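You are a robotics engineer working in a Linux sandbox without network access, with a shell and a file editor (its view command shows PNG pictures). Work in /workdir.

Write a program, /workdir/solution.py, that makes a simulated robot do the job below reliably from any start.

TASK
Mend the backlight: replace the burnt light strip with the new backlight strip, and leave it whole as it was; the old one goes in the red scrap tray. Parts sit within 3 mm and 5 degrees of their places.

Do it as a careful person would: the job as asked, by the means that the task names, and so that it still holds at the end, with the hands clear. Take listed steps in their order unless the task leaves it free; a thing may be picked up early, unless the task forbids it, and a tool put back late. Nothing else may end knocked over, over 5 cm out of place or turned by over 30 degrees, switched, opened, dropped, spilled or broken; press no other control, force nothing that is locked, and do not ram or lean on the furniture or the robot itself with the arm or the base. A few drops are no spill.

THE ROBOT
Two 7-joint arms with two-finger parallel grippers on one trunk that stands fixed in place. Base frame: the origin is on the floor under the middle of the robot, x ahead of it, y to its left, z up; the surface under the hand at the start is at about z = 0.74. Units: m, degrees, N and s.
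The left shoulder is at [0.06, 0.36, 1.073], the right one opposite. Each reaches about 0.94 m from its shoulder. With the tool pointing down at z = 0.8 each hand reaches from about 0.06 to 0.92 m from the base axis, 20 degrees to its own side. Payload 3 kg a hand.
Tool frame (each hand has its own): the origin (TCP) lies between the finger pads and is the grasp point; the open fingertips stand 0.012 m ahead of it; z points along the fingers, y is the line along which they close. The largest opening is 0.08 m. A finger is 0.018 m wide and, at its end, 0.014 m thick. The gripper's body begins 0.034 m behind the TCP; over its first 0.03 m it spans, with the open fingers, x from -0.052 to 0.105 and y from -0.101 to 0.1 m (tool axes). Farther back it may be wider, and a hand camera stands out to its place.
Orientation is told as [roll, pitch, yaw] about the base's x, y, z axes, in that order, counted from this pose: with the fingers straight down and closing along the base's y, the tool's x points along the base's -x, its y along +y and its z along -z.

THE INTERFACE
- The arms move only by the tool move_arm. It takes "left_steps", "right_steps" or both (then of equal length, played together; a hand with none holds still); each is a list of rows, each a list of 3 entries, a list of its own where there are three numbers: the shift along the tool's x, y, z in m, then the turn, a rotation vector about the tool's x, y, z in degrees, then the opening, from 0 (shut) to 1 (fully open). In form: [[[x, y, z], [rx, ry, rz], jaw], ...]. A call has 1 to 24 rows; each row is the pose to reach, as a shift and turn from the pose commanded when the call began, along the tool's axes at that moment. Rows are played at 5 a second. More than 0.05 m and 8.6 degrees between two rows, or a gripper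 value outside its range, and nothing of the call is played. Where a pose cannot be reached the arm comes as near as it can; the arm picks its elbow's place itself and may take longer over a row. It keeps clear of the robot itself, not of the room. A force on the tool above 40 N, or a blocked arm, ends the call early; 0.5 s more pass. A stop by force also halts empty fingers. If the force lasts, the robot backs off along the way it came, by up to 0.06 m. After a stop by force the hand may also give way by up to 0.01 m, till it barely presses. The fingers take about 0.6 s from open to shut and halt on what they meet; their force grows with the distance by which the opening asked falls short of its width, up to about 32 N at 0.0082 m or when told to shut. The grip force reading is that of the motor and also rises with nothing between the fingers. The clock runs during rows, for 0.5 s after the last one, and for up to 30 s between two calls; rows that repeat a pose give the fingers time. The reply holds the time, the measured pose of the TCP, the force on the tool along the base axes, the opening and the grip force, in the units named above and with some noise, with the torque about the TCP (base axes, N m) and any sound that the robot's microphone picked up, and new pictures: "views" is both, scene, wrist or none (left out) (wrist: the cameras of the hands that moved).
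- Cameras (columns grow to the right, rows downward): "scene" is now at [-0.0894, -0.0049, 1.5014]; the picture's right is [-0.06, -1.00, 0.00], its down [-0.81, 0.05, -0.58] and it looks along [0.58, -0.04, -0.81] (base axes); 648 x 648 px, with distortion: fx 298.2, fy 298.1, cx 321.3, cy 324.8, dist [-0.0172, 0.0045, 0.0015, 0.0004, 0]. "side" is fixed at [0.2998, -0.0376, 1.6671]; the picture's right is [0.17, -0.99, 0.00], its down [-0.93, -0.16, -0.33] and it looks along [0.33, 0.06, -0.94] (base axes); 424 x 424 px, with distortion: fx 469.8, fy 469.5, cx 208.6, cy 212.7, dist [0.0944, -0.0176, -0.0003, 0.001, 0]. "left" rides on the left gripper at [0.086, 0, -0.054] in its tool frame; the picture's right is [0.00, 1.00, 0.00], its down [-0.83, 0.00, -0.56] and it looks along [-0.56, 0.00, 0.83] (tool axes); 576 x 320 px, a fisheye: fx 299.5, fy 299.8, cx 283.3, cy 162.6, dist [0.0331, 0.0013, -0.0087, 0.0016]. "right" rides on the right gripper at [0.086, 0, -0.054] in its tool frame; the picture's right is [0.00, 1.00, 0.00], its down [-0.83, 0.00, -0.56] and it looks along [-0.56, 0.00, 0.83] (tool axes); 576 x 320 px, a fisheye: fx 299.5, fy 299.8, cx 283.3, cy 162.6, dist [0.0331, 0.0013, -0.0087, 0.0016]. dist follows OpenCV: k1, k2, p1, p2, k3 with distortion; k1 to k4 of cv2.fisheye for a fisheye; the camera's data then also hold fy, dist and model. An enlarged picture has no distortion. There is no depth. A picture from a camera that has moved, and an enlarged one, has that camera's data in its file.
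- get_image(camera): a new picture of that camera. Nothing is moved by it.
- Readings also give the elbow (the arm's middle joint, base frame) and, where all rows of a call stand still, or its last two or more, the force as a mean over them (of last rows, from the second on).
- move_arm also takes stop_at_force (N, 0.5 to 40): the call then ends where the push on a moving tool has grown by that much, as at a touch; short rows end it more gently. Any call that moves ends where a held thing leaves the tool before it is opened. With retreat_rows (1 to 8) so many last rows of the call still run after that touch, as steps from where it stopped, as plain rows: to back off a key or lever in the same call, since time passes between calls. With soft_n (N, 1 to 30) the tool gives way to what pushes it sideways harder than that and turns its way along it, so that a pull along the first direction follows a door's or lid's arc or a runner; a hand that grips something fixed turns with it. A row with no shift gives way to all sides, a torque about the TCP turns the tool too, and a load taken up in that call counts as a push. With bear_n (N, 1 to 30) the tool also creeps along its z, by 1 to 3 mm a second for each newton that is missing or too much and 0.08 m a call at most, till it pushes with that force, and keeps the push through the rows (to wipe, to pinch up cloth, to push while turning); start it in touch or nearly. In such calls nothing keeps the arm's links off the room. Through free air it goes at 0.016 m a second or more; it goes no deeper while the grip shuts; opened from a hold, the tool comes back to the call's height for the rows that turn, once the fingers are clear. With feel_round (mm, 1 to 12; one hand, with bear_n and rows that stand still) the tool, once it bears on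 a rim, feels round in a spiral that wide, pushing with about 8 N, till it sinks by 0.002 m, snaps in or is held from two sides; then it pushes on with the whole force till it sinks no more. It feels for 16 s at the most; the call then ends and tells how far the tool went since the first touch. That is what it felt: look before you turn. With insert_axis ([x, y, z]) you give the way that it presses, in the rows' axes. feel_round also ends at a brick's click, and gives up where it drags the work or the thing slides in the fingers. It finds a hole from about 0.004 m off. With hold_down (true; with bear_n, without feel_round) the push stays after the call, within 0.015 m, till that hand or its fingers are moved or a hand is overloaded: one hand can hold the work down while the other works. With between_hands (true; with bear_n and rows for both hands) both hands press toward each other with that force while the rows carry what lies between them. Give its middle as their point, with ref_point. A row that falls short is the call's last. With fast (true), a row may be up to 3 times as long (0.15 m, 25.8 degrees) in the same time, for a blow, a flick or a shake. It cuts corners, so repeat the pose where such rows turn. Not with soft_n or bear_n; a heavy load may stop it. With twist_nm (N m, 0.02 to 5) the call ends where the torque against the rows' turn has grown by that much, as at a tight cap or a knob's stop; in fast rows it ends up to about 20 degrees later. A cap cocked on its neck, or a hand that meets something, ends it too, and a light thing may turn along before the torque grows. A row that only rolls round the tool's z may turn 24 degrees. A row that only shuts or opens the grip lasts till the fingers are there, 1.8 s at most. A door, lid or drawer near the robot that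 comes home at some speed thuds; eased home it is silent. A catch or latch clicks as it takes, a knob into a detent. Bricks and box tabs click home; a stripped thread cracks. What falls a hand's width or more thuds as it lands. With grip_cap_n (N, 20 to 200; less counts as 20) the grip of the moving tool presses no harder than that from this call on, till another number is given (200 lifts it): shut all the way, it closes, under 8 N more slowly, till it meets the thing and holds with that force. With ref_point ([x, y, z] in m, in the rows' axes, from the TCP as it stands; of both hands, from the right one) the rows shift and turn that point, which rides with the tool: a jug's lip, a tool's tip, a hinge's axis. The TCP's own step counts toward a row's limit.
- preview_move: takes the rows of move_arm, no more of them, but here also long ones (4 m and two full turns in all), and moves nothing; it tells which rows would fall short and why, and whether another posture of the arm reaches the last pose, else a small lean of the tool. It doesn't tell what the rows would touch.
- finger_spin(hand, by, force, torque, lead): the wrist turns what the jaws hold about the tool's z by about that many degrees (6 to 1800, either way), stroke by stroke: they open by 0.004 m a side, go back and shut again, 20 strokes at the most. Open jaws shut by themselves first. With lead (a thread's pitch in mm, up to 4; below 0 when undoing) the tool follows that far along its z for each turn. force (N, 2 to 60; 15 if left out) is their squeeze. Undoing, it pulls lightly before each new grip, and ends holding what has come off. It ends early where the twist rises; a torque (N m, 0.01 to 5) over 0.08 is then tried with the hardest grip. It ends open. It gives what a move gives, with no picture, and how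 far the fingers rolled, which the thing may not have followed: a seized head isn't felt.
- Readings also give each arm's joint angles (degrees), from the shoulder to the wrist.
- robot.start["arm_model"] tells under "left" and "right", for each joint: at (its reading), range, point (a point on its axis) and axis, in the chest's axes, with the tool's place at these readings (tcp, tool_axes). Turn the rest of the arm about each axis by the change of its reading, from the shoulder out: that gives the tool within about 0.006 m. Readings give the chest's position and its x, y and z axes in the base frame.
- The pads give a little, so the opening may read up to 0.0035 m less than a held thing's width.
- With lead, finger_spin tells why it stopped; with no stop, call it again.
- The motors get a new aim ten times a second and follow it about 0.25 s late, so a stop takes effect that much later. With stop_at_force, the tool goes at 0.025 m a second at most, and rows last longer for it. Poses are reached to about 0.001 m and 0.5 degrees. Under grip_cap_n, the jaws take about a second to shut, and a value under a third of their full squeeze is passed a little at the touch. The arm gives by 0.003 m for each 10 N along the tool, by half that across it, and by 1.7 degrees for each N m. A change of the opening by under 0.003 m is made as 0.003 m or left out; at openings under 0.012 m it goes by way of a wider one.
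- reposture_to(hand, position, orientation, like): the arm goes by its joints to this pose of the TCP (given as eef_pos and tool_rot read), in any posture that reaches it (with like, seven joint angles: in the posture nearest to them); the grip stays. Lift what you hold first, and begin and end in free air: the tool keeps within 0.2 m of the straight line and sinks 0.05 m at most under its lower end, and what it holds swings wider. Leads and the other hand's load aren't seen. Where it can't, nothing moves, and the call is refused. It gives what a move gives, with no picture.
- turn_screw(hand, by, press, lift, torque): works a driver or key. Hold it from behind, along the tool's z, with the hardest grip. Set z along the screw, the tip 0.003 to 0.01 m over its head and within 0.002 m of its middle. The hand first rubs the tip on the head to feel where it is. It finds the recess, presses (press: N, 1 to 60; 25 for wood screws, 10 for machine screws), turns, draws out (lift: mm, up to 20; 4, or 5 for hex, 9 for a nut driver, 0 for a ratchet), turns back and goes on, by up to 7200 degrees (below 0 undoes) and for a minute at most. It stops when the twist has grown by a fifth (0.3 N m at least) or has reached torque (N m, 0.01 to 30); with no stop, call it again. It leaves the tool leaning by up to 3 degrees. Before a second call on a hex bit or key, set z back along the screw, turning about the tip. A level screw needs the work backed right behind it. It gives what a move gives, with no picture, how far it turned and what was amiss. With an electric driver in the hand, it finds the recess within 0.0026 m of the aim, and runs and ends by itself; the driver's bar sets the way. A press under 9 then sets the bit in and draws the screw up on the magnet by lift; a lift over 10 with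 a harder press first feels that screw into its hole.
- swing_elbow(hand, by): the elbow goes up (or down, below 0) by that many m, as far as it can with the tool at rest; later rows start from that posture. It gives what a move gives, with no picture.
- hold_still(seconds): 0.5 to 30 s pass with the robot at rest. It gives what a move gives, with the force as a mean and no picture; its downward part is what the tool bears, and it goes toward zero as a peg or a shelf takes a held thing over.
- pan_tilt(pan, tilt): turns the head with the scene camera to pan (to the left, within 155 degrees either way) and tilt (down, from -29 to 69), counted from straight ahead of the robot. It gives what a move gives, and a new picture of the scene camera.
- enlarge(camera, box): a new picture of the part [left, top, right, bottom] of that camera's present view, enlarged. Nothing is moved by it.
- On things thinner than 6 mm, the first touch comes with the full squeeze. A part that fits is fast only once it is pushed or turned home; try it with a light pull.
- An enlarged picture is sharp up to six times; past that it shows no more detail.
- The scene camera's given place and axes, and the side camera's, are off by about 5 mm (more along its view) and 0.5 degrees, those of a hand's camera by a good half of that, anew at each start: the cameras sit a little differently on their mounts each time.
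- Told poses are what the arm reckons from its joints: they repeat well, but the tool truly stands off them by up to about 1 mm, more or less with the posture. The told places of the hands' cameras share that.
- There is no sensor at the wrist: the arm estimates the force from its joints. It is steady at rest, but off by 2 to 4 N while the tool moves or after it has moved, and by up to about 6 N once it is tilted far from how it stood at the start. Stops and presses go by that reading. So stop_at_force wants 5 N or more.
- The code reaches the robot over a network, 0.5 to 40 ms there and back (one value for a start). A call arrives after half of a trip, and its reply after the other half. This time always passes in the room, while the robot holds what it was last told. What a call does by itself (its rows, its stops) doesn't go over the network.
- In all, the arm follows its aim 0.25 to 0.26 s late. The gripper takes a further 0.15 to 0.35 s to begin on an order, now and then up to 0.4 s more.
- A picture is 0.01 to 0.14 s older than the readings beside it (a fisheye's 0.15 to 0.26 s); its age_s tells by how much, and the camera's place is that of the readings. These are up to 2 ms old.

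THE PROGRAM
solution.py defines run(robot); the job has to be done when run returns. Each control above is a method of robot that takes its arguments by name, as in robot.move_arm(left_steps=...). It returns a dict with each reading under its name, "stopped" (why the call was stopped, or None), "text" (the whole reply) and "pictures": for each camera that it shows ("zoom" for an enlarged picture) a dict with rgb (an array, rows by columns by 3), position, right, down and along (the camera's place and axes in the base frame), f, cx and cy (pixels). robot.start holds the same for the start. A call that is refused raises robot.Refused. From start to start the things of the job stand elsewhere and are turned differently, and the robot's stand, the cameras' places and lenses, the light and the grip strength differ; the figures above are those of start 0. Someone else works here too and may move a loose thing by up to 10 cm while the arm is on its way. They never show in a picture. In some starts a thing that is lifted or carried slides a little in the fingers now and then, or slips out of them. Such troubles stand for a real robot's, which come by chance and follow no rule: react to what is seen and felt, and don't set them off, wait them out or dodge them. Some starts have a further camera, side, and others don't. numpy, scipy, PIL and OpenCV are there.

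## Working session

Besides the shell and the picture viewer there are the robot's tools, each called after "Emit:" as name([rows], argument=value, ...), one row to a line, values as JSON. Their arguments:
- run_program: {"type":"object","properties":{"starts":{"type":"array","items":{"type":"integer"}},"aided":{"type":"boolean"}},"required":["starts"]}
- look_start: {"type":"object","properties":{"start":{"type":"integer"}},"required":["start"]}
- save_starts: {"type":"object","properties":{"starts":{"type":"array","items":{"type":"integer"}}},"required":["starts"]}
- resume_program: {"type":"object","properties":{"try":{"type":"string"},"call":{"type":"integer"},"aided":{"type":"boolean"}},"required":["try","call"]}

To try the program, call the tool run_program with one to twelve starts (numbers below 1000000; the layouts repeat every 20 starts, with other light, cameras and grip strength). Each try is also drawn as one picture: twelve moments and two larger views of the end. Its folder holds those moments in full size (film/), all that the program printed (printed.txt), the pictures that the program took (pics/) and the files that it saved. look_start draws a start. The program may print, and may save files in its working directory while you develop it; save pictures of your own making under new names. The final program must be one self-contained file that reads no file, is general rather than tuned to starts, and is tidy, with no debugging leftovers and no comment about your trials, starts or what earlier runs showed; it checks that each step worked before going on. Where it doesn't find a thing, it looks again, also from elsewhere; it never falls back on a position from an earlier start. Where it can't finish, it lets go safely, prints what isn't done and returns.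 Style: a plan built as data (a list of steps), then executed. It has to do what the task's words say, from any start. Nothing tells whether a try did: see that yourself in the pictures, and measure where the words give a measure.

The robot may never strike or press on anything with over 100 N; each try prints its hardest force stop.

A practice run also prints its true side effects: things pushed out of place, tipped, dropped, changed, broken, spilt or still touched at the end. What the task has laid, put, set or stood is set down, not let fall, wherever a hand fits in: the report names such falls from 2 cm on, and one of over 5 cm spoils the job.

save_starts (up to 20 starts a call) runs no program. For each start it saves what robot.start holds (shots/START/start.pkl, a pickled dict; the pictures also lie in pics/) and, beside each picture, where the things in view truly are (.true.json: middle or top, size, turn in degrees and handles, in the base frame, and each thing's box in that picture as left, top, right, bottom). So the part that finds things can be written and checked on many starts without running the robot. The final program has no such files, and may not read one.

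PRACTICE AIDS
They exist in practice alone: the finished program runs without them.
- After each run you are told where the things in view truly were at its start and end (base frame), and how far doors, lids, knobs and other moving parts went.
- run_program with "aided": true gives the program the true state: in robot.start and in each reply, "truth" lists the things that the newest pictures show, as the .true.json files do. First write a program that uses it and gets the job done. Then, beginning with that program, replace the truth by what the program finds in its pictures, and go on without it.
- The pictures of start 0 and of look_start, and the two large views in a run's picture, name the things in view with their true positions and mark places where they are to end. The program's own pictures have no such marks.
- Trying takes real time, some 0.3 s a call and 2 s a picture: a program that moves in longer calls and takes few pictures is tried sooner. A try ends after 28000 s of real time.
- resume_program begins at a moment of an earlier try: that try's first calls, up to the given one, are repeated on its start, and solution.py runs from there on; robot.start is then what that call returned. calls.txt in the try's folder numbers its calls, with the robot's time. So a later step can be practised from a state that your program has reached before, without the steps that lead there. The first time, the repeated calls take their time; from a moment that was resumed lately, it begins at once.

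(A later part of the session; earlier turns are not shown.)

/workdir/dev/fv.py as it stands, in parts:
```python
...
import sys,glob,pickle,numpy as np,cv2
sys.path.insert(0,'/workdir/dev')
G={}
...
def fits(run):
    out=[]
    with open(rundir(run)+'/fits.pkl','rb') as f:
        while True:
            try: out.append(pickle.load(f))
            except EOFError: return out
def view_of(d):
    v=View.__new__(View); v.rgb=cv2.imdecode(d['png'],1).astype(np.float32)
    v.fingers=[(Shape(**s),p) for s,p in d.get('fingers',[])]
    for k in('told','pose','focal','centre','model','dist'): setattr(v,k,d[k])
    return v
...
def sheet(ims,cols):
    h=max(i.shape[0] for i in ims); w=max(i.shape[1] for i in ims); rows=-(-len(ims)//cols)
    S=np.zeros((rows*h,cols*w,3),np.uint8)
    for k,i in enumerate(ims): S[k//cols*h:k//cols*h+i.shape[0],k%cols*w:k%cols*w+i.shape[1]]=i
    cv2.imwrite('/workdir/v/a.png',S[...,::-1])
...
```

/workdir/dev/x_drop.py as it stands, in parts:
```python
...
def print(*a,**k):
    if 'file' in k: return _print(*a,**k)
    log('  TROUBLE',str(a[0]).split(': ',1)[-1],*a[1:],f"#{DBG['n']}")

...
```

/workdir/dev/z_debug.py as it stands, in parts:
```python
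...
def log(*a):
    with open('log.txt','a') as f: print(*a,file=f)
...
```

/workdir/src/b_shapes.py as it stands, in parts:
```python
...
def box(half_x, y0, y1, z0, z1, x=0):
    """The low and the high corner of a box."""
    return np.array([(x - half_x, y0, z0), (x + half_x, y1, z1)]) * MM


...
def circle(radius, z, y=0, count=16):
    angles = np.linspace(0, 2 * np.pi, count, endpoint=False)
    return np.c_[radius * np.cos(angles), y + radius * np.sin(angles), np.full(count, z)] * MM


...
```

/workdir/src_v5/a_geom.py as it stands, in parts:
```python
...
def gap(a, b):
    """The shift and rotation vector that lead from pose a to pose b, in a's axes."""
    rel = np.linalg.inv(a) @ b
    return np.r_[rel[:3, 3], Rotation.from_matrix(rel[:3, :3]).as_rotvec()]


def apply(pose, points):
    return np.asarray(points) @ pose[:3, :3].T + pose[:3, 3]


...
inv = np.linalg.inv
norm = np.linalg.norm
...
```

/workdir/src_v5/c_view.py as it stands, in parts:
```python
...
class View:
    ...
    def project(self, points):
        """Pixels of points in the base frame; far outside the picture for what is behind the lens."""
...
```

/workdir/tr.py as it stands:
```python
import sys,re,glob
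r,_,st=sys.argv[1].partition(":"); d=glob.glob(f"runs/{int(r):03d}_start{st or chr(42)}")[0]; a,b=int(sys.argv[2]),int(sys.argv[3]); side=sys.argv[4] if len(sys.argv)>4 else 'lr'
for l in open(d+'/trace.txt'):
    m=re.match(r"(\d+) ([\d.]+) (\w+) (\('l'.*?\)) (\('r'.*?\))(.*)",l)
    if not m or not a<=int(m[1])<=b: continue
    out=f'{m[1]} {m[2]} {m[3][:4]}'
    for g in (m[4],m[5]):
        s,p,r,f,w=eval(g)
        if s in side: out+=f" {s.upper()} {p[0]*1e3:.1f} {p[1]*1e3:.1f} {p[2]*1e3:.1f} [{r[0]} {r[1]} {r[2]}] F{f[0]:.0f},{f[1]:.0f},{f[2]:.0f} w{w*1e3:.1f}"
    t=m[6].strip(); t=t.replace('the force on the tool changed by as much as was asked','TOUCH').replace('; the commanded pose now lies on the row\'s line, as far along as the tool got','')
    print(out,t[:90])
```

```bash
cd /workdir && python tr.py 33:35 468 492 r | cut -c1-150; python tr.py 33:40 555 578 r | cut -c1-150
```

```text
468 610.8 move R 586.2 -41.1 808.7 [0.1 -1.4 89.7] F-1,0,-1 w11.6 [0.148, 0.5512, 1.323] [0.3399, -0.3701, 1.2409]
469 611.7 move R 586.0 -41.2 803.6 [0.0 -1.4 89.7] F-1,-0,-0 w11.6 [0.148, 0.5512, 1.323] [0.3409, -0.3689, 1.239]
470 614.3 move R 586.8 -40.5 794.5 [-0.1 -0.9 90.0] F-1,0,-1 w11.6 stopped in row 10 (right hand): TOUCH [0.148, 0.5512, 1.323] [0.3441, -0.3649, 1.23
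471 615.2 move R 586.9 -41.5 794.4 [-0.1 -0.6 89.9] F-1,-1,3 w11.6 [0.148, 0.5512, 1.323] [0.3441, -0.3649, 1.2339]
472 616.1 move R 587.2 -41.3 794.2 [-0.1 -0.6 89.9] F-1,-1,5 w11.6 [0.148, 0.5512, 1.323] [0.3441, -0.3639, 1.234]
473 617.0 move R 587.0 -41.0 794.1 [-0.1 -0.6 89.9] F-0,-1,7 w11.6 [0.148, 0.5512, 1.323] [0.3441, -0.3639, 1.234]
474 617.9 move R 586.9 -40.6 793.1 [-0.2 -0.8 89.9] F-3,-2,11 w11.6 [0.148, 0.5512, 1.323] [0.3449, -0.3641, 1.233]
475 618.9 move R 586.9 -40.6 793.0 [-0.3 -0.8 89.9] F-1,-1,12 w11.6 [0.148, 0.5512, 1.323] [0.3449, -0.3641, 1.233]
476 619.8 move R 586.9 -40.6 793.0 [-0.3 -0.8 89.9] F-1,-1,15 w11.6 [0.148, 0.5512, 1.323] [0.3449, -0.3641, 1.233]
477 620.7 move R 587.0 -40.6 793.0 [-0.4 -0.8 89.9] F-3,-2,19 w11.6 [0.148, 0.5512, 1.323] [0.3449, -0.3641, 1.233]
478 621.6 move R 587.0 -40.6 793.0 [-0.4 -0.8 89.9] F-3,-3,22 w11.6 [0.148, 0.5512, 1.323] [0.3449, -0.3641, 1.233]
479 622.5 move R 587.0 -40.5 793.0 [-0.5 -0.8 90.0] F-6,-6,27 w11.6 [0.148, 0.5512, 1.323] [0.3449, -0.3641, 1.233]
480 623.4 move R 587.1 -40.5 792.9 [-0.5 -0.8 90.0] F-6,-5,28 w11.6 [0.148, 0.5512, 1.323] [0.3449, -0.3641, 1.233]
481 624.4 move R 587.1 -40.4 792.9 [-0.6 -0.9 90.0] F-7,-6,33 w11.6 [0.148, 0.5512, 1.323] [0.3449, -0.3641, 1.233]
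482 625.3 move R 587.2 -40.3 792.9 [-0.6 -0.9 90.0] F-8,-6,35 w11.6 [0.148, 0.5512, 1.323] [0.3449, -0.3641, 1.233]
483 626.1 move R 587.7 -40.6 792.9 [-0.6 -1.0 89.9] F-4,-3,4 w11.6 stopped in row 2 (right hand): the force on the tool passed its limit at 43 N (the 
484 627.1 move R 587.9 -40.2 806.9 [-0.7 -1.0 90.0] F-2,-0,-9 w11.7 heard: snap [0.148, 0.5512, 1.323] [0.3389, -0.365, 1.243]
485 628.2 hold R 587.9 -40.1 807.4 [-0.7 -1.0 90.0] F-2,-1,-8 w11.7 [0.148, 0.5512, 1.323] [0.3389, -0.365, 1.243]
486 628.2 get_ R 587.9 -40.1 807.4 [-0.7 -1.0 90.0] F-2,-1,-8 w11.7 taken [0.148, 0.5512, 1.323] [0.3389, -0.365, 1.243]
487 629.0 move R 588.4 -40.7 811.6 [-0.3 -1.4 89.9] F-1,-1,-10 w11.9 [0.148, 0.5512, 1.323] [0.338, -0.3671, 1.244]
488 629.8 move R 572.4 -41.4 813.1 [0.2 -1.6 90.0] F-0,1,-9 w12.0 [0.148, 0.5512, 1.323] [0.333, -0.37, 1.2521]
489 630.9 hold R 572.6 -41.4 812.9 [0.4 -1.5 90.0] F-1,1,-9 w12.0 [0.148, 0.5512, 1.323] [0.333, -0.3698, 1.251]
490 630.9 get_ R 572.6 -41.4 812.9 [0.4 -1.5 90.0] F-1,1,-9 w12.0 taken [0.148, 0.5512, 1.323] [0.333, -0.3698, 1.251]
491 632.5 hold R 572.9 -41.4 812.9 [0.6 -1.5 90.0] F-1,0,-8 w12.0 [0.148, 0.5512, 1.323] [0.334, -0.37, 1.2511]
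492 633.4 move R 572.9 -41.4 812.9 [0.7 -1.5 90.0] F-1,-0,-8 w12.0 [0.148, 0.5512, 1.323] [0.334, -0.37, 1.2511]
555 723.9 move R 738.3 -143.2 808.7 [-0.1 -0.4 89.6] F-2,0,-1 w11.8 [0.2869, 0.4701, 1.2799] [0.3689, -0.3989, 1.1699]
556 724.8 move R 739.3 -143.4 804.3 [-0.2 -0.4 89.6] F-0,0,-1 w11.8 [0.2869, 0.4701, 1.2799] [0.3701, -0.398, 1.1672]
557 727.8 move R 738.8 -142.6 793.1 [-0.2 -0.3 89.6] F-0,1,-0 w11.8 stopped in row 11 (right hand): TOUCH [0.2869, 0.4701, 1.2799] [0.3718, -0.396, 1.
558 728.7 move R 738.9 -142.6 793.1 [-0.2 -0.3 89.6] F-1,1,2 w11.8 [0.2869, 0.4701, 1.2799] [0.3718, -0.396, 1.162]
559 729.7 move R 739.0 -142.6 793.1 [0.1 -0.4 89.6] F-2,0,6 w11.8 [0.2869, 0.4701, 1.2799] [0.373, -0.395, 1.1611]
560 730.6 move R 739.1 -142.6 793.0 [0.1 -0.4 89.6] F-3,0,8 w11.8 [0.2869, 0.4701, 1.2799] [0.373, -0.395, 1.1611]
561 731.6 move R 739.1 -142.6 793.0 [-0.1 -0.4 89.6] F-1,-0,11 w11.8 [0.2869, 0.4701, 1.2799] [0.372, -0.3951, 1.1609]
562 732.5 move R 739.1 -142.6 793.0 [-0.1 -0.4 89.6] F-2,-0,13 w11.8 [0.2869, 0.4701, 1.2799] [0.372, -0.3951, 1.1609]
563 733.5 move R 739.1 -142.6 793.0 [-0.2 -0.4 89.6] F-4,-1,17 w11.8 [0.2869, 0.4701, 1.2799] [0.372, -0.3951, 1.1609]
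564 734.4 move R 739.2 -142.5 793.0 [-0.2 -0.4 89.6] F-5,-2,18 w11.8 [0.2869, 0.4701, 1.2799] [0.372, -0.3951, 1.1609]
565 735.3 move R 739.3 -142.5 792.9 [-0.3 -0.5 89.6] F-7,-2,22 w11.8 [0.2869, 0.4701, 1.2799] [0.372, -0.3951, 1.1609]
566 736.3 move R 739.3 -142.5 792.9 [-0.3 -0.5 89.6] F-7,-3,24 w11.8 [0.2869, 0.4701, 1.2799] [0.372, -0.3951, 1.1609]
567 737.2 move R 739.5 -142.2 793.0 [-0.4 -0.5 89.6] F-9,-3,28 w11.8 [0.2869, 0.4701, 1.2799] [0.373, -0.3951, 1.161]
568 738.2 move R 739.6 -142.1 793.0 [-0.4 -0.6 89.7] F-10,-4,30 w11.8 [0.2869, 0.4701, 1.2799] [0.373, -0.3951, 1.161]
569 739.1 move R 739.8 -142.1 792.9 [-0.4 -0.7 89.7] F-12,-5,34 w11.8 [0.2869, 0.4701, 1.2799] [0.373, -0.3951, 1.161]
570 740.1 move R 739.9 -142.0 792.8 [-0.7 -0.7 89.7] F-12,-3,35 w11.8 [0.2869, 0.4701, 1.2799] [0.3721, -0.3959, 1.1611]
571 741.1 move R 740.4 -142.1 792.9 [-0.7 -0.7 89.7] F-3,-1,3 w11.8 stopped in row 2 (right hand): the force on the tool passed its limit at 41 N (the
572 742.2 move R 741.0 -142.1 810.2 [-0.9 -0.7 89.8] F-2,-1,-7 w12.0 heard: snap [0.2869, 0.4701, 1.2799] [0.369, -0.3967, 1.173]
573 743.3 hold R 741.1 -142.4 810.3 [-0.5 -0.7 90.0] F1,-3,-7 w12.0 [0.2869, 0.4701, 1.2799] [0.369, -0.3971, 1.172]
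574 743.3 get_ R 741.1 -142.4 810.3 [-0.5 -0.7 90.0] F1,-3,-7 w12.0 taken [0.2869, 0.4701, 1.2799] [0.369, -0.3971, 1.172]
575 744.4 move R 725.3 -142.2 809.6 [0.1 -0.6 90.0] F0,-0,-8 w12.0 [0.2869, 0.4701, 1.2799] [0.3651, -0.4021, 1.1813]
576 745.5 hold R 725.6 -142.6 809.9 [0.5 -0.4 90.1] F-1,0,-8 w12.0 [0.2869, 0.4701, 1.2799] [0.366, -0.401, 1.1809]
577 745.5 get_ R 725.6 -142.6 809.9 [0.5 -0.4 90.1] F-1,0,-8 w12.0 taken [0.2869, 0.4701, 1.2799] [0.366, -0.401, 1.1809]
578 747.2 hold R 725.6 -142.7 810.0 [0.6 -0.3 90.1] F-1,0,-8 w12.0 [0.2869, 0.4701, 1.2799] [0.366, -0.401, 1.1809]
```

```bash
cd /workdir && python tr.py 33:32 500 520 r | cut -c1-150; python tr.py 33:32 553 600 r | cut -c1-150; awk '/== put_in far/{p=1} p' runs/033_start32/log.txt | head -42 | cut -c1-160
```

```text
500 662.9 move R 639.7 -141.7 804.1 [0.0 -0.6 90.0] F-2,-0,-0 w11.5 [0.2328, 0.4959, 1.3151] [0.3351, -0.4111, 1.241]
501 665.5 move R 640.4 -141.5 793.4 [0.0 -0.4 90.0] F-2,-3,1 w11.5 stopped in row 10 (right hand): TOUCH [0.2328, 0.4959, 1.3151] [0.3401, -0.4119, 1.
502 666.4 move R 640.4 -141.4 793.3 [-0.1 -0.4 90.0] F-2,-2,3 w11.5 [0.2328, 0.4959, 1.3151] [0.3401, -0.4119, 1.2331]
503 667.4 move R 640.4 -141.3 793.3 [-0.1 -0.4 90.0] F-4,-3,8 w11.5 [0.2328, 0.4959, 1.3151] [0.3401, -0.4119, 1.2331]
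504 668.3 move R 640.4 -141.3 793.2 [-0.2 -0.5 90.0] F-4,-4,10 w11.5 [0.2328, 0.4959, 1.3151] [0.34, -0.4111, 1.2329]
505 669.2 move R 640.5 -141.3 793.2 [-0.2 -0.5 90.0] F-6,-5,14 w11.5 [0.2328, 0.4959, 1.3151] [0.34, -0.4111, 1.2329]
506 670.1 move R 640.5 -141.3 793.2 [-0.3 -0.5 90.0] F-7,-5,17 w11.5 [0.2328, 0.4959, 1.3151] [0.34, -0.4111, 1.2329]
507 671.1 move R 640.6 -141.2 793.2 [-0.4 -0.5 90.0] F-6,-5,20 w11.5 [0.2328, 0.4959, 1.3151] [0.34, -0.4111, 1.2329]
508 672.0 move R 640.6 -141.2 793.1 [-0.5 -0.5 90.0] F-6,-6,22 w11.5 [0.2328, 0.4959, 1.3151] [0.34, -0.4111, 1.2329]
509 672.9 move R 640.7 -141.1 793.1 [-0.5 -0.5 90.0] F-8,-7,27 w11.5 [0.2328, 0.4959, 1.3151] [0.34, -0.4111, 1.2329]
510 673.9 move R 640.8 -141.1 793.1 [-0.6 -0.5 90.0] F-9,-7,29 w11.5 [0.2328, 0.4959, 1.3151] [0.34, -0.4111, 1.2329]
511 674.8 move R 640.9 -141.0 793.1 [-0.6 -0.5 90.0] F-10,-8,34 w11.5 [0.2328, 0.4959, 1.3151] [0.34, -0.4111, 1.2329]
512 675.7 move R 641.0 -140.9 793.5 [-0.6 -0.5 90.0] F-11,-8,36 w11.5 [0.2328, 0.4959, 1.3151] [0.34, -0.4111, 1.2329]
513 676.6 move R 641.7 -140.8 793.3 [-0.6 -0.5 89.8] F-4,-3,4 w11.5 stopped in row 2 (right hand): the force on the tool passed its limit at 40 N (the
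514 677.5 move R 641.4 -140.8 810.3 [0.0 -0.5 90.0] F-1,-2,-2 w11.5 [0.2328, 0.4959, 1.3151] [0.3337, -0.411, 1.2429]
515 678.6 hold R 641.4 -140.9 810.1 [-0.1 -0.5 89.9] F-1,-2,-2 w11.5 [0.2328, 0.4959, 1.3151] [0.334, -0.412, 1.2431]
516 678.6 get_ R 641.4 -140.9 810.1 [-0.1 -0.5 89.9] F-1,-2,-2 w11.5 taken [0.2328, 0.4959, 1.3151] [0.334, -0.412, 1.2431]
517 679.5 move R 626.5 -142.5 809.5 [-0.1 -0.5 90.4] F-1,-0,1 w11.5 [0.233, 0.4961, 1.3141] [0.3291, -0.4139, 1.251]
518 680.6 hold R 626.4 -142.1 809.5 [-0.1 -0.5 90.4] F-1,0,0 w11.5 [0.233, 0.4961, 1.3149] [0.3291, -0.4139, 1.251]
519 680.6 get_ R 626.4 -142.1 809.5 [-0.1 -0.5 90.4] F-1,0,0 w11.5 taken [0.233, 0.4961, 1.3149] [0.3291, -0.4139, 1.251]
520 681.6 move R 640.3 -141.9 808.6 [0.0 -0.5 90.4] F-2,-3,-0 w11.5 [0.233, 0.4961, 1.3149] [0.334, -0.4111, 1.243]
553 715.8 move R 458.1 -138.9 804.3 [0.2 -1.4 90.1] F-2,-2,-2 w11.5 [0.2331, 0.495, 1.3149] [0.261, -0.388, 1.329]
554 718.0 move R 458.8 -139.5 796.1 [0.2 -1.1 90.1] F-2,-1,-1 w11.5 stopped in row 9 (right hand): TOUCH [0.2331, 0.495, 1.3149] [0.267, -0.387, 1.323
555 718.9 move R 458.7 -140.1 794.7 [0.2 -1.2 90.0] F-0,-1,2 w11.5 [0.2331, 0.495, 1.3149] [0.2682, -0.3869, 1.324]
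556 719.9 move R 458.6 -139.3 793.2 [0.2 -1.2 90.1] F0,-1,1 w11.5 [0.2331, 0.495, 1.3149] [0.2689, -0.3859, 1.322]
557 720.8 move R 458.7 -139.3 793.2 [0.2 -1.2 90.0] F0,-1,3 w11.5 [0.2331, 0.495, 1.3149] [0.2689, -0.3859, 1.322]
558 721.7 move R 458.7 -139.3 793.1 [0.2 -1.2 90.0] F-1,-2,9 w11.5 [0.2331, 0.495, 1.3149] [0.2689, -0.3859, 1.322]
559 722.7 move R 458.7 -139.3 793.1 [0.1 -1.2 90.0] F-2,-3,12 w11.5 [0.2331, 0.495, 1.3149] [0.2689, -0.3859, 1.322]
560 723.6 move R 458.8 -139.3 793.1 [0.1 -1.2 90.0] F-3,-4,18 w11.5 [0.2331, 0.495, 1.3149] [0.2701, -0.386, 1.322]
561 724.5 move R 458.8 -139.3 793.0 [0.1 -1.2 90.0] F-4,-4,22 w11.5 [0.2331, 0.495, 1.3149] [0.2701, -0.386, 1.322]
562 725.4 move R 458.9 -139.2 793.0 [0.1 -1.2 90.0] F-5,-5,28 w11.5 [0.2331, 0.495, 1.3149] [0.2701, -0.386, 1.322]
563 726.4 move R 458.9 -139.2 793.0 [0.1 -1.2 90.0] F-6,-6,31 w11.5 [0.2331, 0.495, 1.3149] [0.2701, -0.386, 1.322]
564 727.3 move R 459.0 -139.1 793.0 [0.0 -1.2 90.0] F-7,-6,37 w11.5 [0.2331, 0.495, 1.3149] [0.2701, -0.386, 1.322]
565 728.2 move R 459.4 -139.4 793.2 [0.3 -1.3 90.0] F-2,-1,-0 w11.5 stopped in row 2 (right hand): the force on the tool passed its limit at 42 N (the
566 729.2 move R 459.7 -139.2 809.9 [-0.3 -1.4 90.0] F-2,-2,-1 w11.5 [0.2331, 0.495, 1.3149] [0.2558, -0.386, 1.333]
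567 730.3 hold R 459.5 -139.0 809.9 [-0.3 -1.4 90.1] F-2,-2,-1 w11.5 [0.2331, 0.495, 1.3149] [0.2558, -0.386, 1.333]
568 730.3 get_ R 459.5 -139.0 809.9 [-0.3 -1.4 90.1] F-2,-2,-1 w11.5 taken [0.2331, 0.495, 1.3149] [0.2558, -0.386, 1.333]
569 731.1 move R 472.3 -140.1 810.0 [-0.3 -1.9 90.1] F-3,-2,-1 w11.5 [0.2331, 0.495, 1.3149] [0.261, -0.39, 1.3291]
570 732.2 hold R 472.3 -140.2 810.1 [-0.3 -1.9 90.1] F-2,-2,-1 w11.5 [0.2331, 0.495, 1.3149] [0.261, -0.39, 1.3291]
571 732.2 get_ R 472.3 -140.2 810.1 [-0.3 -1.9 90.1] F-2,-2,-1 w11.5 taken [0.2331, 0.495, 1.3149] [0.261, -0.39, 1.3291]
572 733.3 move R 458.8 -139.6 808.9 [0.1 -1.9 90.0] F-2,-1,0 w11.5 [0.2331, 0.495, 1.3149] [0.2561, -0.3882, 1.3319]
573 734.2 move R 458.9 -139.2 804.2 [0.1 -1.9 90.1] F-0,-2,0 w11.5 [0.2331, 0.495, 1.3149] [0.26, -0.3869, 1.33]
574 736.7 move R 458.7 -139.3 794.6 [0.0 -1.7 90.0] F-2,-1,2 w11.5 stopped in row 10 (right hand): TOUCH [0.2331, 0.495, 1.3149] [0.2681, -0.3861, 1.3
575 737.7 move R 459.0 -139.6 794.1 [0.1 -1.5 90.0] F-3,-0,4 w11.5 [0.2331, 0.495, 1.3149] [0.2682, -0.3847, 1.3241]
576 738.6 move R 459.5 -139.5 794.2 [0.1 -1.5 90.0] F-4,-1,8 w11.5 [0.2331, 0.495, 1.3149] [0.2681, -0.385, 1.323]
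577 739.8 move R 459.3 -139.4 792.8 [0.1 -1.7 90.0] F-3,-1,1 w11.5 stopped in row 2 (right hand): the force on the tool passed its limit at 40 N (the 
578 740.7 move R 459.7 -139.8 810.6 [0.1 -1.9 90.0] F-3,0,-4 w11.5 [0.2331, 0.495, 1.3149] [0.2551, -0.3871, 1.333]
579 741.9 hold R 459.6 -139.5 810.5 [0.1 -1.9 90.0] F-3,0,-4 w11.5 [0.2331, 0.495, 1.3149] [0.2551, -0.3871, 1.333]
580 741.9 get_ R 459.6 -139.5 810.5 [0.1 -1.9 90.0] F-3,0,-4 w11.5 taken [0.2331, 0.495, 1.3149] [0.2551, -0.3871, 1.333]
581 742.7 move R 473.6 -139.2 810.8 [0.1 -2.4 90.0] F-2,-1,-0 w11.5 [0.2331, 0.495, 1.3149] [0.261, -0.391, 1.328]
582 743.8 hold R 473.6 -139.5 810.7 [0.0 -2.4 90.0] F-2,-1,-0 w11.5 [0.2331, 0.495, 1.3149] [0.261, -0.391, 1.328]
583 743.8 get_ R 473.6 -139.5 810.7 [0.0 -2.4 90.0] F-2,-1,-0 w11.5 taken [0.2331, 0.495, 1.3149] [0.261, -0.391, 1.328]
584 744.9 move R 460.7 -140.5 808.9 [0.0 -4.4 90.0] F-1,-3,0 w11.5 [0.2331, 0.495, 1.3149] [0.2571, -0.3941, 1.3309]
585 745.8 move R 460.1 -140.2 803.7 [0.1 -4.4 89.7] F-1,-2,2 w11.5 [0.2331, 0.495, 1.3149] [0.261, -0.3932, 1.3279]
586 746.9 move R 460.0 -140.3 801.9 [0.1 -4.3 89.8] F-2,-2,-1 w11.5 stopped in row 3 (right hand): TOUCH [0.2331, 0.495, 1.3149] [0.2629, -0.3921, 1.3
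587 747.6 move R 460.7 -140.5 810.7 [0.1 -4.3 89.8] F-0,-1,-2 w11.5 [0.2331, 0.495, 1.3149] [0.2557, -0.3942, 1.332]
588 748.7 hold R 460.5 -140.3 810.6 [0.1 -4.3 89.8] F-1,-1,-2 w11.5 [0.2331, 0.495, 1.3149] [0.2557, -0.3942, 1.332]
589 748.7 get_ R 460.5 -140.3 810.6 [0.1 -4.3 89.8] F-1,-1,-2 w11.5 taken [0.2331, 0.495, 1.3149] [0.2557, -0.3942, 1.332]
590 749.6 move R 473.5 -139.3 811.5 [-0.3 -2.7 90.2] F-2,-1,-0 w11.5 [0.2331, 0.495, 1.3149] [0.26, -0.3899, 1.3289]
591 750.7 hold R 473.4 -139.6 811.3 [-0.3 -2.7 90.2] F-2,-1,-0 w11.5 [0.2331, 0.495, 1.3149] [0.26, -0.3899, 1.3289]
592 750.7 get_ R 473.4 -139.6 811.3 [-0.3 -2.7 90.2] F-2,-1,-0 w11.5 taken [0.2331, 0.495, 1.3149] [0.26, -0.3899, 1.3289]
593 751.7 move R 458.4 -140.7 809.1 [-0.2 -3.7 90.1] F-0,-1,-1 w11.5 [0.2331, 0.495, 1.3149] [0.2549, -0.39, 1.3329]
594 752.7 move R 458.3 -139.4 803.5 [-0.2 -3.7 90.3] F-0,-3,-1 w11.5 [0.2331, 0.495, 1.3149] [0.2599, -0.3889, 1.329]
595 755.0 move R 459.2 -139.4 795.4 [-0.3 -3.2 90.2] F-0,-1,-0 w11.5 stopped in row 9 (right hand): TOUCH [0.2331, 0.495, 1.3149] [0.2671, -0.3859, 1.
596 756.0 move R 458.9 -140.1 794.4 [-0.3 -3.1 90.2] F-2,-1,3 w11.5 [0.2331, 0.495, 1.3149] [0.2671, -0.3859, 1.325]
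597 756.9 move R 459.1 -140.4 794.0 [-0.2 -3.2 90.2] F-3,-1,4 w11.5 [0.2331, 0.495, 1.3149] [0.267, -0.386, 1.324]
598 757.8 move R 458.9 -140.4 793.7 [-0.3 -3.2 90.2] F-2,-1,7 w11.5 [0.2331, 0.495, 1.3149] [0.267, -0.386, 1.324]
599 758.8 move R 459.5 -142.5 792.8 [-0.3 -3.2 90.1] F-2,-8,13 w11.5 heard: snap [0.2331, 0.495, 1.3149] [0.268, -0.3868, 1.3241]
600 759.5 move R 459.4 -142.5 792.9 [-0.3 -3.2 90.1] F1,-4,1 w11.5 [0.2331, 0.495, 1.3149] [0.268, -0.3868, 1.3241]
== put_in far rim bar #480 t=641.3
  pan r #484 f52 [-0.1 0.1 0.3 | 0.02 0.01 0.03] s=0.99/85 T(-0,-1,-1 yaw 1 tilt 0)
  part #488 f53 [0.7 -2.4 -0.0 | 0.01 0.00 -0.22] s=0.83/71 T(-1,2,-1 yaw 0 tilt 0) w=24.1
  hold #495 f54 [0.0 -0.2 -0.5 | -0.53 0.00 -0.15] T(-0,2,-0 yaw 0 tilt 0) w=11.5 
  hold #498 f56 [0.2 -0.2 -0.5 | -0.55 0.01 -0.22] T(-0,2,-2 yaw 1 tilt 0) w=11.5 
  pan r #498 f58 [-0.3 -0.0 0.4 | 0.01 0.01 0.25] s=1.00/24 T(0,-1,-1 yaw 0 tilt 0)
  touch [0.6 0.1 0.2 | -0.15 0.01 0.04] F=1
  #513 t=676.6 stopped in row 2 (right hand): the force on the tool passed its limit at 40 N (the readings are from after the stop); the commanded pose is now t
  miss [2.0 0.8 0.1 | -0.05 -0.59 -0.17] F=4
  hold #516 f59 [0.1 -0.2 -0.6 | -0.52 0.00 -0.37] T(-1,2,-1 yaw 0 tilt 0) w=11.5 
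  hold #519 f61 [0.1 -0.2 -0.6 | -0.76 0.00 -0.37] T(-1,2,-0 yaw -0 tilt 0) w=11.5 
  pan r #519 f63 [0.7 -0.0 0.3 | 0.01 0.01 0.03] s=1.00/23 T(-0,0,-1 yaw 0 tilt 0)
  touch [0.5 1.0 1.3 | 0.04 -0.09 -0.04] F=-1
  #530 t=692.5 heard: snap
  home [1.1 -0.8 -0.1 | 0.04 -0.39 -0.14] F=23
  let go z=31.3
== put_in near rim bar #533 t=695.6
  pan r #537 f64 [0.8 1.5 0.2 | 0.02 0.01 0.04] s=0.97/119 T(-0,-0,-1 yaw 0 tilt 0)
  part #541 f65 [0.5 -2.4 -0.0 | 0.00 0.00 -0.28] s=0.74/72 T(-1,3,-1 yaw 0 tilt 0) w=23.4
  hold #548 f66 [0.0 -0.2 -0.2 | -0.33 0.00 -0.09] T(0,3,-1 yaw -0 tilt 0) w=11.5 
  hold #551 f68 [0.1 -0.2 -0.4 | -1.39 0.00 -0.33] T(-1,2,-2 yaw 0 tilt 0) w=11.5 
  pan r #551 f70 [-0.3 0.0 0.0 | -0.00 -0.00 -0.06] s=1.00/10 T(0,-0,-1 yaw 0 tilt 0)
  touch [0.2 -0.1 3.0 | -0.30 0.21 0.03] F=-1
  #565 t=728.2 stopped in row 2 (right hand): the force on the tool passed its limit at 42 N (the readings are from after the stop); the commanded pose is now t
  miss [0.7 0.1 0.1 | -0.10 0.31 -0.07] F=-0
  hold #568 f71 [0.0 -0.2 -0.4 | -1.85 0.00 -0.35] T(-1,2,-1 yaw 0 tilt 0) w=11.5 
  hold #571 f73 [0.0 -0.2 -0.4 | -1.87 0.00 -0.35] T(-0,2,-2 yaw 0 tilt 1) w=11.5 
  pan r #571 f75 [0.4 0.0 -0.0 | 0.00 0.00 0.01] s=1.00/10 T(-0,-0,-1 yaw 0 tilt 0)
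  touch [-0.4 0.3 1.5 | -0.17 0.01 -0.10] F=2
  #577 t=739.8 stopped in row 2 (right hand): the force on the tool passed its limit at 40 N (the readings are from after the stop); the commanded pose is now t
  miss [0.2 0.2 -0.3 | -0.17 0.11 -0.10] F=1
  hold #580 f76 [0.0 -0.2 -0.5 | -2.46 0.01 -0.23] T(-1,2,-0 yaw 0 tilt 0) w=11.5 
  hold #583 f78 [-0.3 -0.1 -0.2 | -4.41 0.00 -0.21] T(-0,2,-2 yaw 0 tilt 1) w=11.5 
  pan r #583 f80 [0.3 0.0 -0.0 | 0.00 0.00 0.00] s=1.00/10 T(-1,-0,-1 yaw 0 tilt 0)
  touch [-0.7 -0.1 9.1 | -0.11 0.11 -0.17] F=-1
  miss [-0.7 -0.1 9.1 | -0.11 0.11 -0.17] F=-1
  hold #589 f81 [0.0 -0.1 -0.3 | -2.39 0.00 -0.35] T(-0,2,-7 yaw 1 tilt 2) w=11.5 
  hold #592 f83 [-0.0 -0.1 -0.2 | -3.83 0.00 -0.47] T(-0,2,-2 yaw 0 tilt 1) w=11.5 
  pan r #592 f85 [0.2 0.0 -0.0 | 0.00 0.00 0.05] s=1.00/10 T(0,-0,-1 yaw 0 tilt 0)
  touch [0.7 0.6 2.5 | -0.63 -0.29 -0.09] F=-0
  #599 t=758.8 heard: snap
  home [1.0 -2.5 -0.1 | -0.63 -0.29 -0.19] F=13
```

```bash
cd /workdir && cat > dev/t44.py <<'E'
"""per put_in of bars: the part fit, truth offset, touch and home"""
import glob,re,sys
for run in sys.argv[2:]:
  for d in sorted(glob.glob(f'/workdir/runs/{int(run):03d}_*')):
    t=open(d+'/log.txt').read()
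    for blk in t.split('== ')[1:]:
        if not blk.startswith('put_in '+sys.argv[1]): continue
        p=re.findall(r'part #\d+ (f\d+) \[(\S+) (\S+) \S+ \| \S+ \S+ (\S+)\] s=\S+ T\((\S+)',blk)
        to=re.findall(r'(touch|home|miss) \[(\S+) (\S+) (\S+) \|[^F]*F=(\S+)',blk)
        print(d[-11:],p[-1:] and ' '.join(p[-1]),' | '.join(f'{a[0][0]} {a[1]},{a[2]},{a[3]} F{a[4]}' for a in to))
E
python dev/t44.py far 29 33 | cut -c1-170;  python dev/t44.py near 29 33 | cut -c1-170
```

```text
/029_start1 f55 0.3 -0.1 -0.22 -0,1,-0 t 0.7,-0.0,2.1 F2 | h 0.3,0.2,0.2 F11
029_start17 f84 1.0 -0.1 -0.33 -1,3,-0 
029_start21 f55 0.3 -2.7 -0.22 -0,3,-0 t 0.5,-1.2,1.5 F1 | h 0.4,-1.3,-0.0 F16
029_start22 f72 0.4 -0.2 -0.37 -1,-1,-0 
029_start23 f60 0.7 0.7 -0.27 -1,-2,0 t 0.3,-0.1,0.1 F2 | m 1.7,0.9,-0.5 F38 | t 0.7,-0.5,1.2 F1 | m 1.4,0.9,-0.8 F37 | t 0.1,0.1,1.2 F1 | h 0.1,-0.2,-0.3 F18
029_start24 f55 -0.0 0.3 -0.18 -0,-0,-0 t 0.6,0.0,1.9 F0 | h 0.4,0.2,0.1 F18
029_start25 f55 0.7 0.2 -0.24 -0,-0,0 t 0.5,0.1,2.0 F1 | h 0.2,0.1,0.3 F14
029_start26 f55 0.4 -1.4 -0.27 -0,2,-0 t 0.1,-0.1,2.0 F3 | m 1.5,1.1,-0.2 F0 | t 0.1,-0.2,1.1 F-0 | h 0.3,-0.1,-0.2 F20
029_start28 f55 0.4 0.8 -0.34 -0,-1,-1 t 0.6,0.5,2.1 F2 | h 0.4,0.5,0.3 F20
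029_start29 f55 0.7 -2.7 -0.36 1,2,-0 t 0.0,0.3,1.5 F3 | h 2.0,-0.4,0.5 F6
029_start30 f55 0.2 0.8 -0.21 -0,-1,-0 t 0.2,-0.1,1.8 F0 | h 0.2,0.2,0.3 F10
033_start31 f53 0.5 -2.3 -0.35 -1,3,-0 t 0.8,-0.9,1.5 F-1 | h 0.6,-0.8,-0.1 F15
033_start32 f53 0.7 -2.4 -0.22 -1,2,-1 t 0.6,0.1,0.2 F1 | m 2.0,0.8,0.1 F4 | t 0.5,1.0,1.3 F-1 | h 1.1,-0.8,-0.1 F23
033_start33 f53 0.4 0.8 -0.21 -0,-1,-0 t 0.3,-0.3,1.2 F2 | h 0.3,0.1,0.0 F21
033_start34 f60 0.5 0.4 -0.37 -0,-1,-1 t 0.5,0.4,1.5 F1 | h 0.2,0.5,0.4 F22
033_start35 f110 0.3 -0.0 -0.08 75,72,-719 t 0.6,0.9,1.8 F-1 | m 1.6,0.8,0.2 F4
033_start36 f53 0.3 0.1 -0.11 -0,-1,-1 t 0.7,0.1,2.0 F-0 | h 0.7,-0.3,0.5 F25
033_start37 f55 -0.0 -0.6 -0.13 0,-0,-1 t 0.3,-0.0,1.9 F1 | h 0.8,-0.2,0.5 F19
033_start38 f53 0.3 0.4 -0.34 -0,-1,-0 t 0.7,0.0,1.3 F1 | h 0.6,-0.1,0.1 F20
033_start39 f54 1.6 -0.1 -0.28 -0,-0,-1 t -0.1,0.3,2.1 F3 | h -0.0,0.3,0.2 F23
033_start40 f141 -11.4 -2.1 -3.86 -148,-114,-748 t 0.4,0.3,0.2 F-0 | m 2.1,0.9,-0.0 F3
/029_start1 f62 0.3 -2.1 -0.17 -0,2,-0 t 0.3,-0.1,1.5 F2 | h 0.9,-0.2,0.3 F6
029_start21 f62 0.1 -2.6 -0.16 0,3,-0 t 0.0,0.2,0.9 F9 | h 0.0,-1.0,0.1 F3
029_start23 f103 0.5 2.5 -0.27 0,-2,0 t 0.3,-0.6,0.5 F2 | m 1.2,-0.5,0.1 F1 | t 0.1,0.3,0.1 F-0 | m 0.6,0.5,0.0 F38 | t -0.4,-0.1,0.7 F1 | m 0.5,0.3,0.1 F2 | t 0.4,0.4,0.
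029_start24 f62 0.5 0.3 -0.40 -0,-1,-0 t 0.8,0.2,1.8 F2 | h 0.3,0.7,0.1 F23
029_start25 f62 0.4 0.5 -0.36 -0,-1,0 t 0.6,-0.1,1.8 F2 | h 0.0,0.2,0.3 F14
029_start26 f67 0.6 -0.1 -0.25 -0,-0,-0 t 0.2,-0.3,2.5 F1 | h 0.3,-0.4,0.5 F9
029_start28 f62 0.5 -1.9 -0.28 -1,2,-1 t -0.1,0.5,2.0 F1 | h 0.5,-0.3,0.1 F4
029_start29 f62 0.3 -2.2 -0.37 -0,1,-0 t 0.1,-0.3,1.8 F0 | h 0.2,-0.6,0.6 F24
029_start30 f62 0.2 0.7 -0.31 0,-0,-0 t 0.1,0.5,1.4 F1 | h 0.0,0.5,0.3 F13
033_start31 f69 0.4 2.0 -0.60 -1,1,-0 t 0.2,0.5,1.8 F1 | h -0.1,0.5,0.4 F13
033_start32 f65 0.5 -2.4 -0.28 -1,3,-1 t 0.2,-0.1,3.0 F-1 | m 0.7,0.1,0.1 F-0 | t -0.4,0.3,1.5 F2 | m 0.2,0.2,-0.3 F1 | t -0.7,-0.1,9.1 F-1 | m -0.7,-0.1,9.1 F-1 | t 0.7,
033_start33 f60 0.5 1.2 -0.21 -1,0,-0 t 0.2,-0.3,1.8 F3 | h 0.2,-0.2,0.3 F17
033_start34 f67 0.5 -0.4 -0.44 -1,0,-1 t 0.2,0.4,1.6 F2 | h -0.2,0.4,0.4 F16
033_start36 f60 0.3 0.3 -0.22 -0,-1,-1 t 0.1,-0.3,10.1 F1 | m 0.1,-0.3,10.1 F1 | t -0.4,-0.0,3.4 F-1 | h -0.1,0.7,0.8 F23
033_start37 f62 0.2 0.2 -0.19 -0,0,-1 t 0.1,0.3,2.0 F3 | h -0.0,0.6,0.5 F16
033_start38 f60 0.2 0.7 -0.26 -1,-0,-0 t -0.1,0.2,1.2 F1 | h 0.3,0.2,0.2 F29
033_start39 f61 0.8 0.0 -0.37 -1,0,-1 t 0.2,-0.3,1.7 F2 | h -0.1,0.3,0.2 F16
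```

```bash
cd /workdir && python dev/fv.py 33:32 scale=1.3 53 65 && cp v/a.png v/b.png
```

```text
(no output)
```

View /workdir/v/b.png

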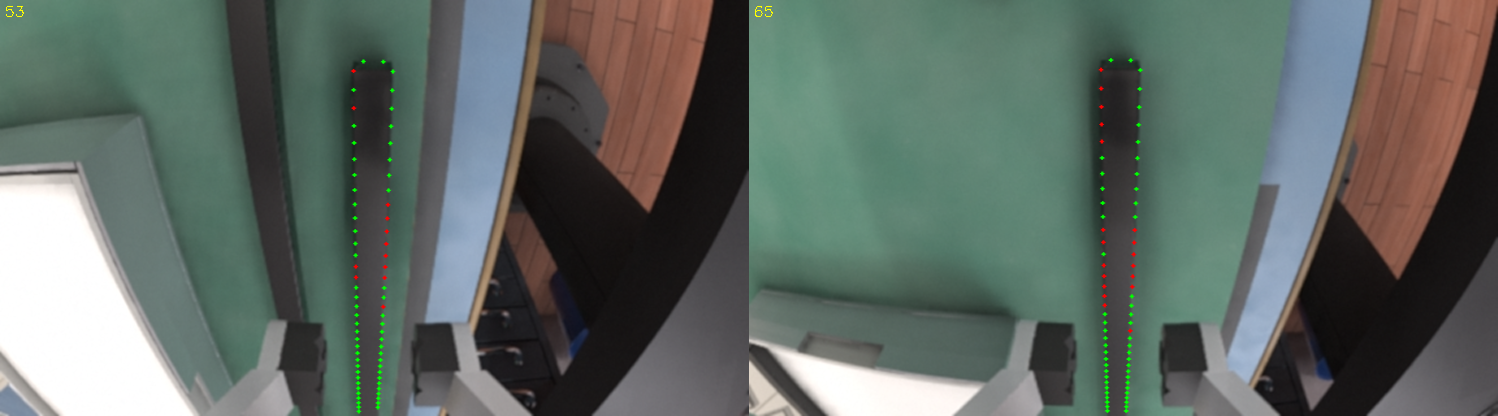

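```bash
cd /workdir && cat > dev/t45.py <<'E'
import sys; sys.path.insert(0,'/workdir/dev')
from fv import *
ims=[]
for a in sys.argv[1:]:
    run,k=a.split('#'); d=fits(run)[int(k)]; v=view_of(d)
    sgn=min((1,-1),key=lambda s:norm(apply(d['guess'],(0,s*.14,0))-v.eye))
    c=v.project(apply(d['guess'],(0,sgn*.14,.006))).astype(int); box=(c[0]-26,c[1]-26,c[0]+26,c[1]+26); S=6
    im=np.clip(255*(v.rgb/255)**(1/1.8),0,255).astype(np.uint8)
    im=cv2.resize(im[box[1]:box[3],box[0]:box[2]],None,fx=S,fy=S,interpolation=cv2.INTER_CUBIC)
    for pose,col in ((d['guess'],(255,255,0)),(d['result'],(255,0,0))):
        for z in (0,.0119):
            for x in (-.0059,.0059):
                q=((v.project(apply(pose,(x,sgn*.14,z)))-box[:2]+.5)*S-.5).astype(int); cv2.circle(im,tuple(map(int,q)),2,col,-1)
    cv2.putText(im,a+f" {gap(d['guess'],d['result'])[1]*1e3:.1f}",(4,16),0,.5,(255,255,0),1); ims.append(im)
    print(a,np.round(apply(inv(d['guess']),v.eye)*1e3))
sheet(ims,4)
E
python dev/t45.py 33:32#53 33:31#53 29:21#55 29:29#55 33:33#53 33:36#53 33:38#53 29:23#103
```

```text
33:32#53 [   1. -167.  128.]
33:31#53 [   5. -167.  129.]
29:21#55 [   0. -170.  128.]
29:29#55 [  -0. -169.  130.]
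33:33#53 [  -3. -163.  122.]
33:36#53 [  -1. -165.  130.]
33:38#53 [   1. -167.  129.]
29:23#103 [   1. -168.  135.]
```

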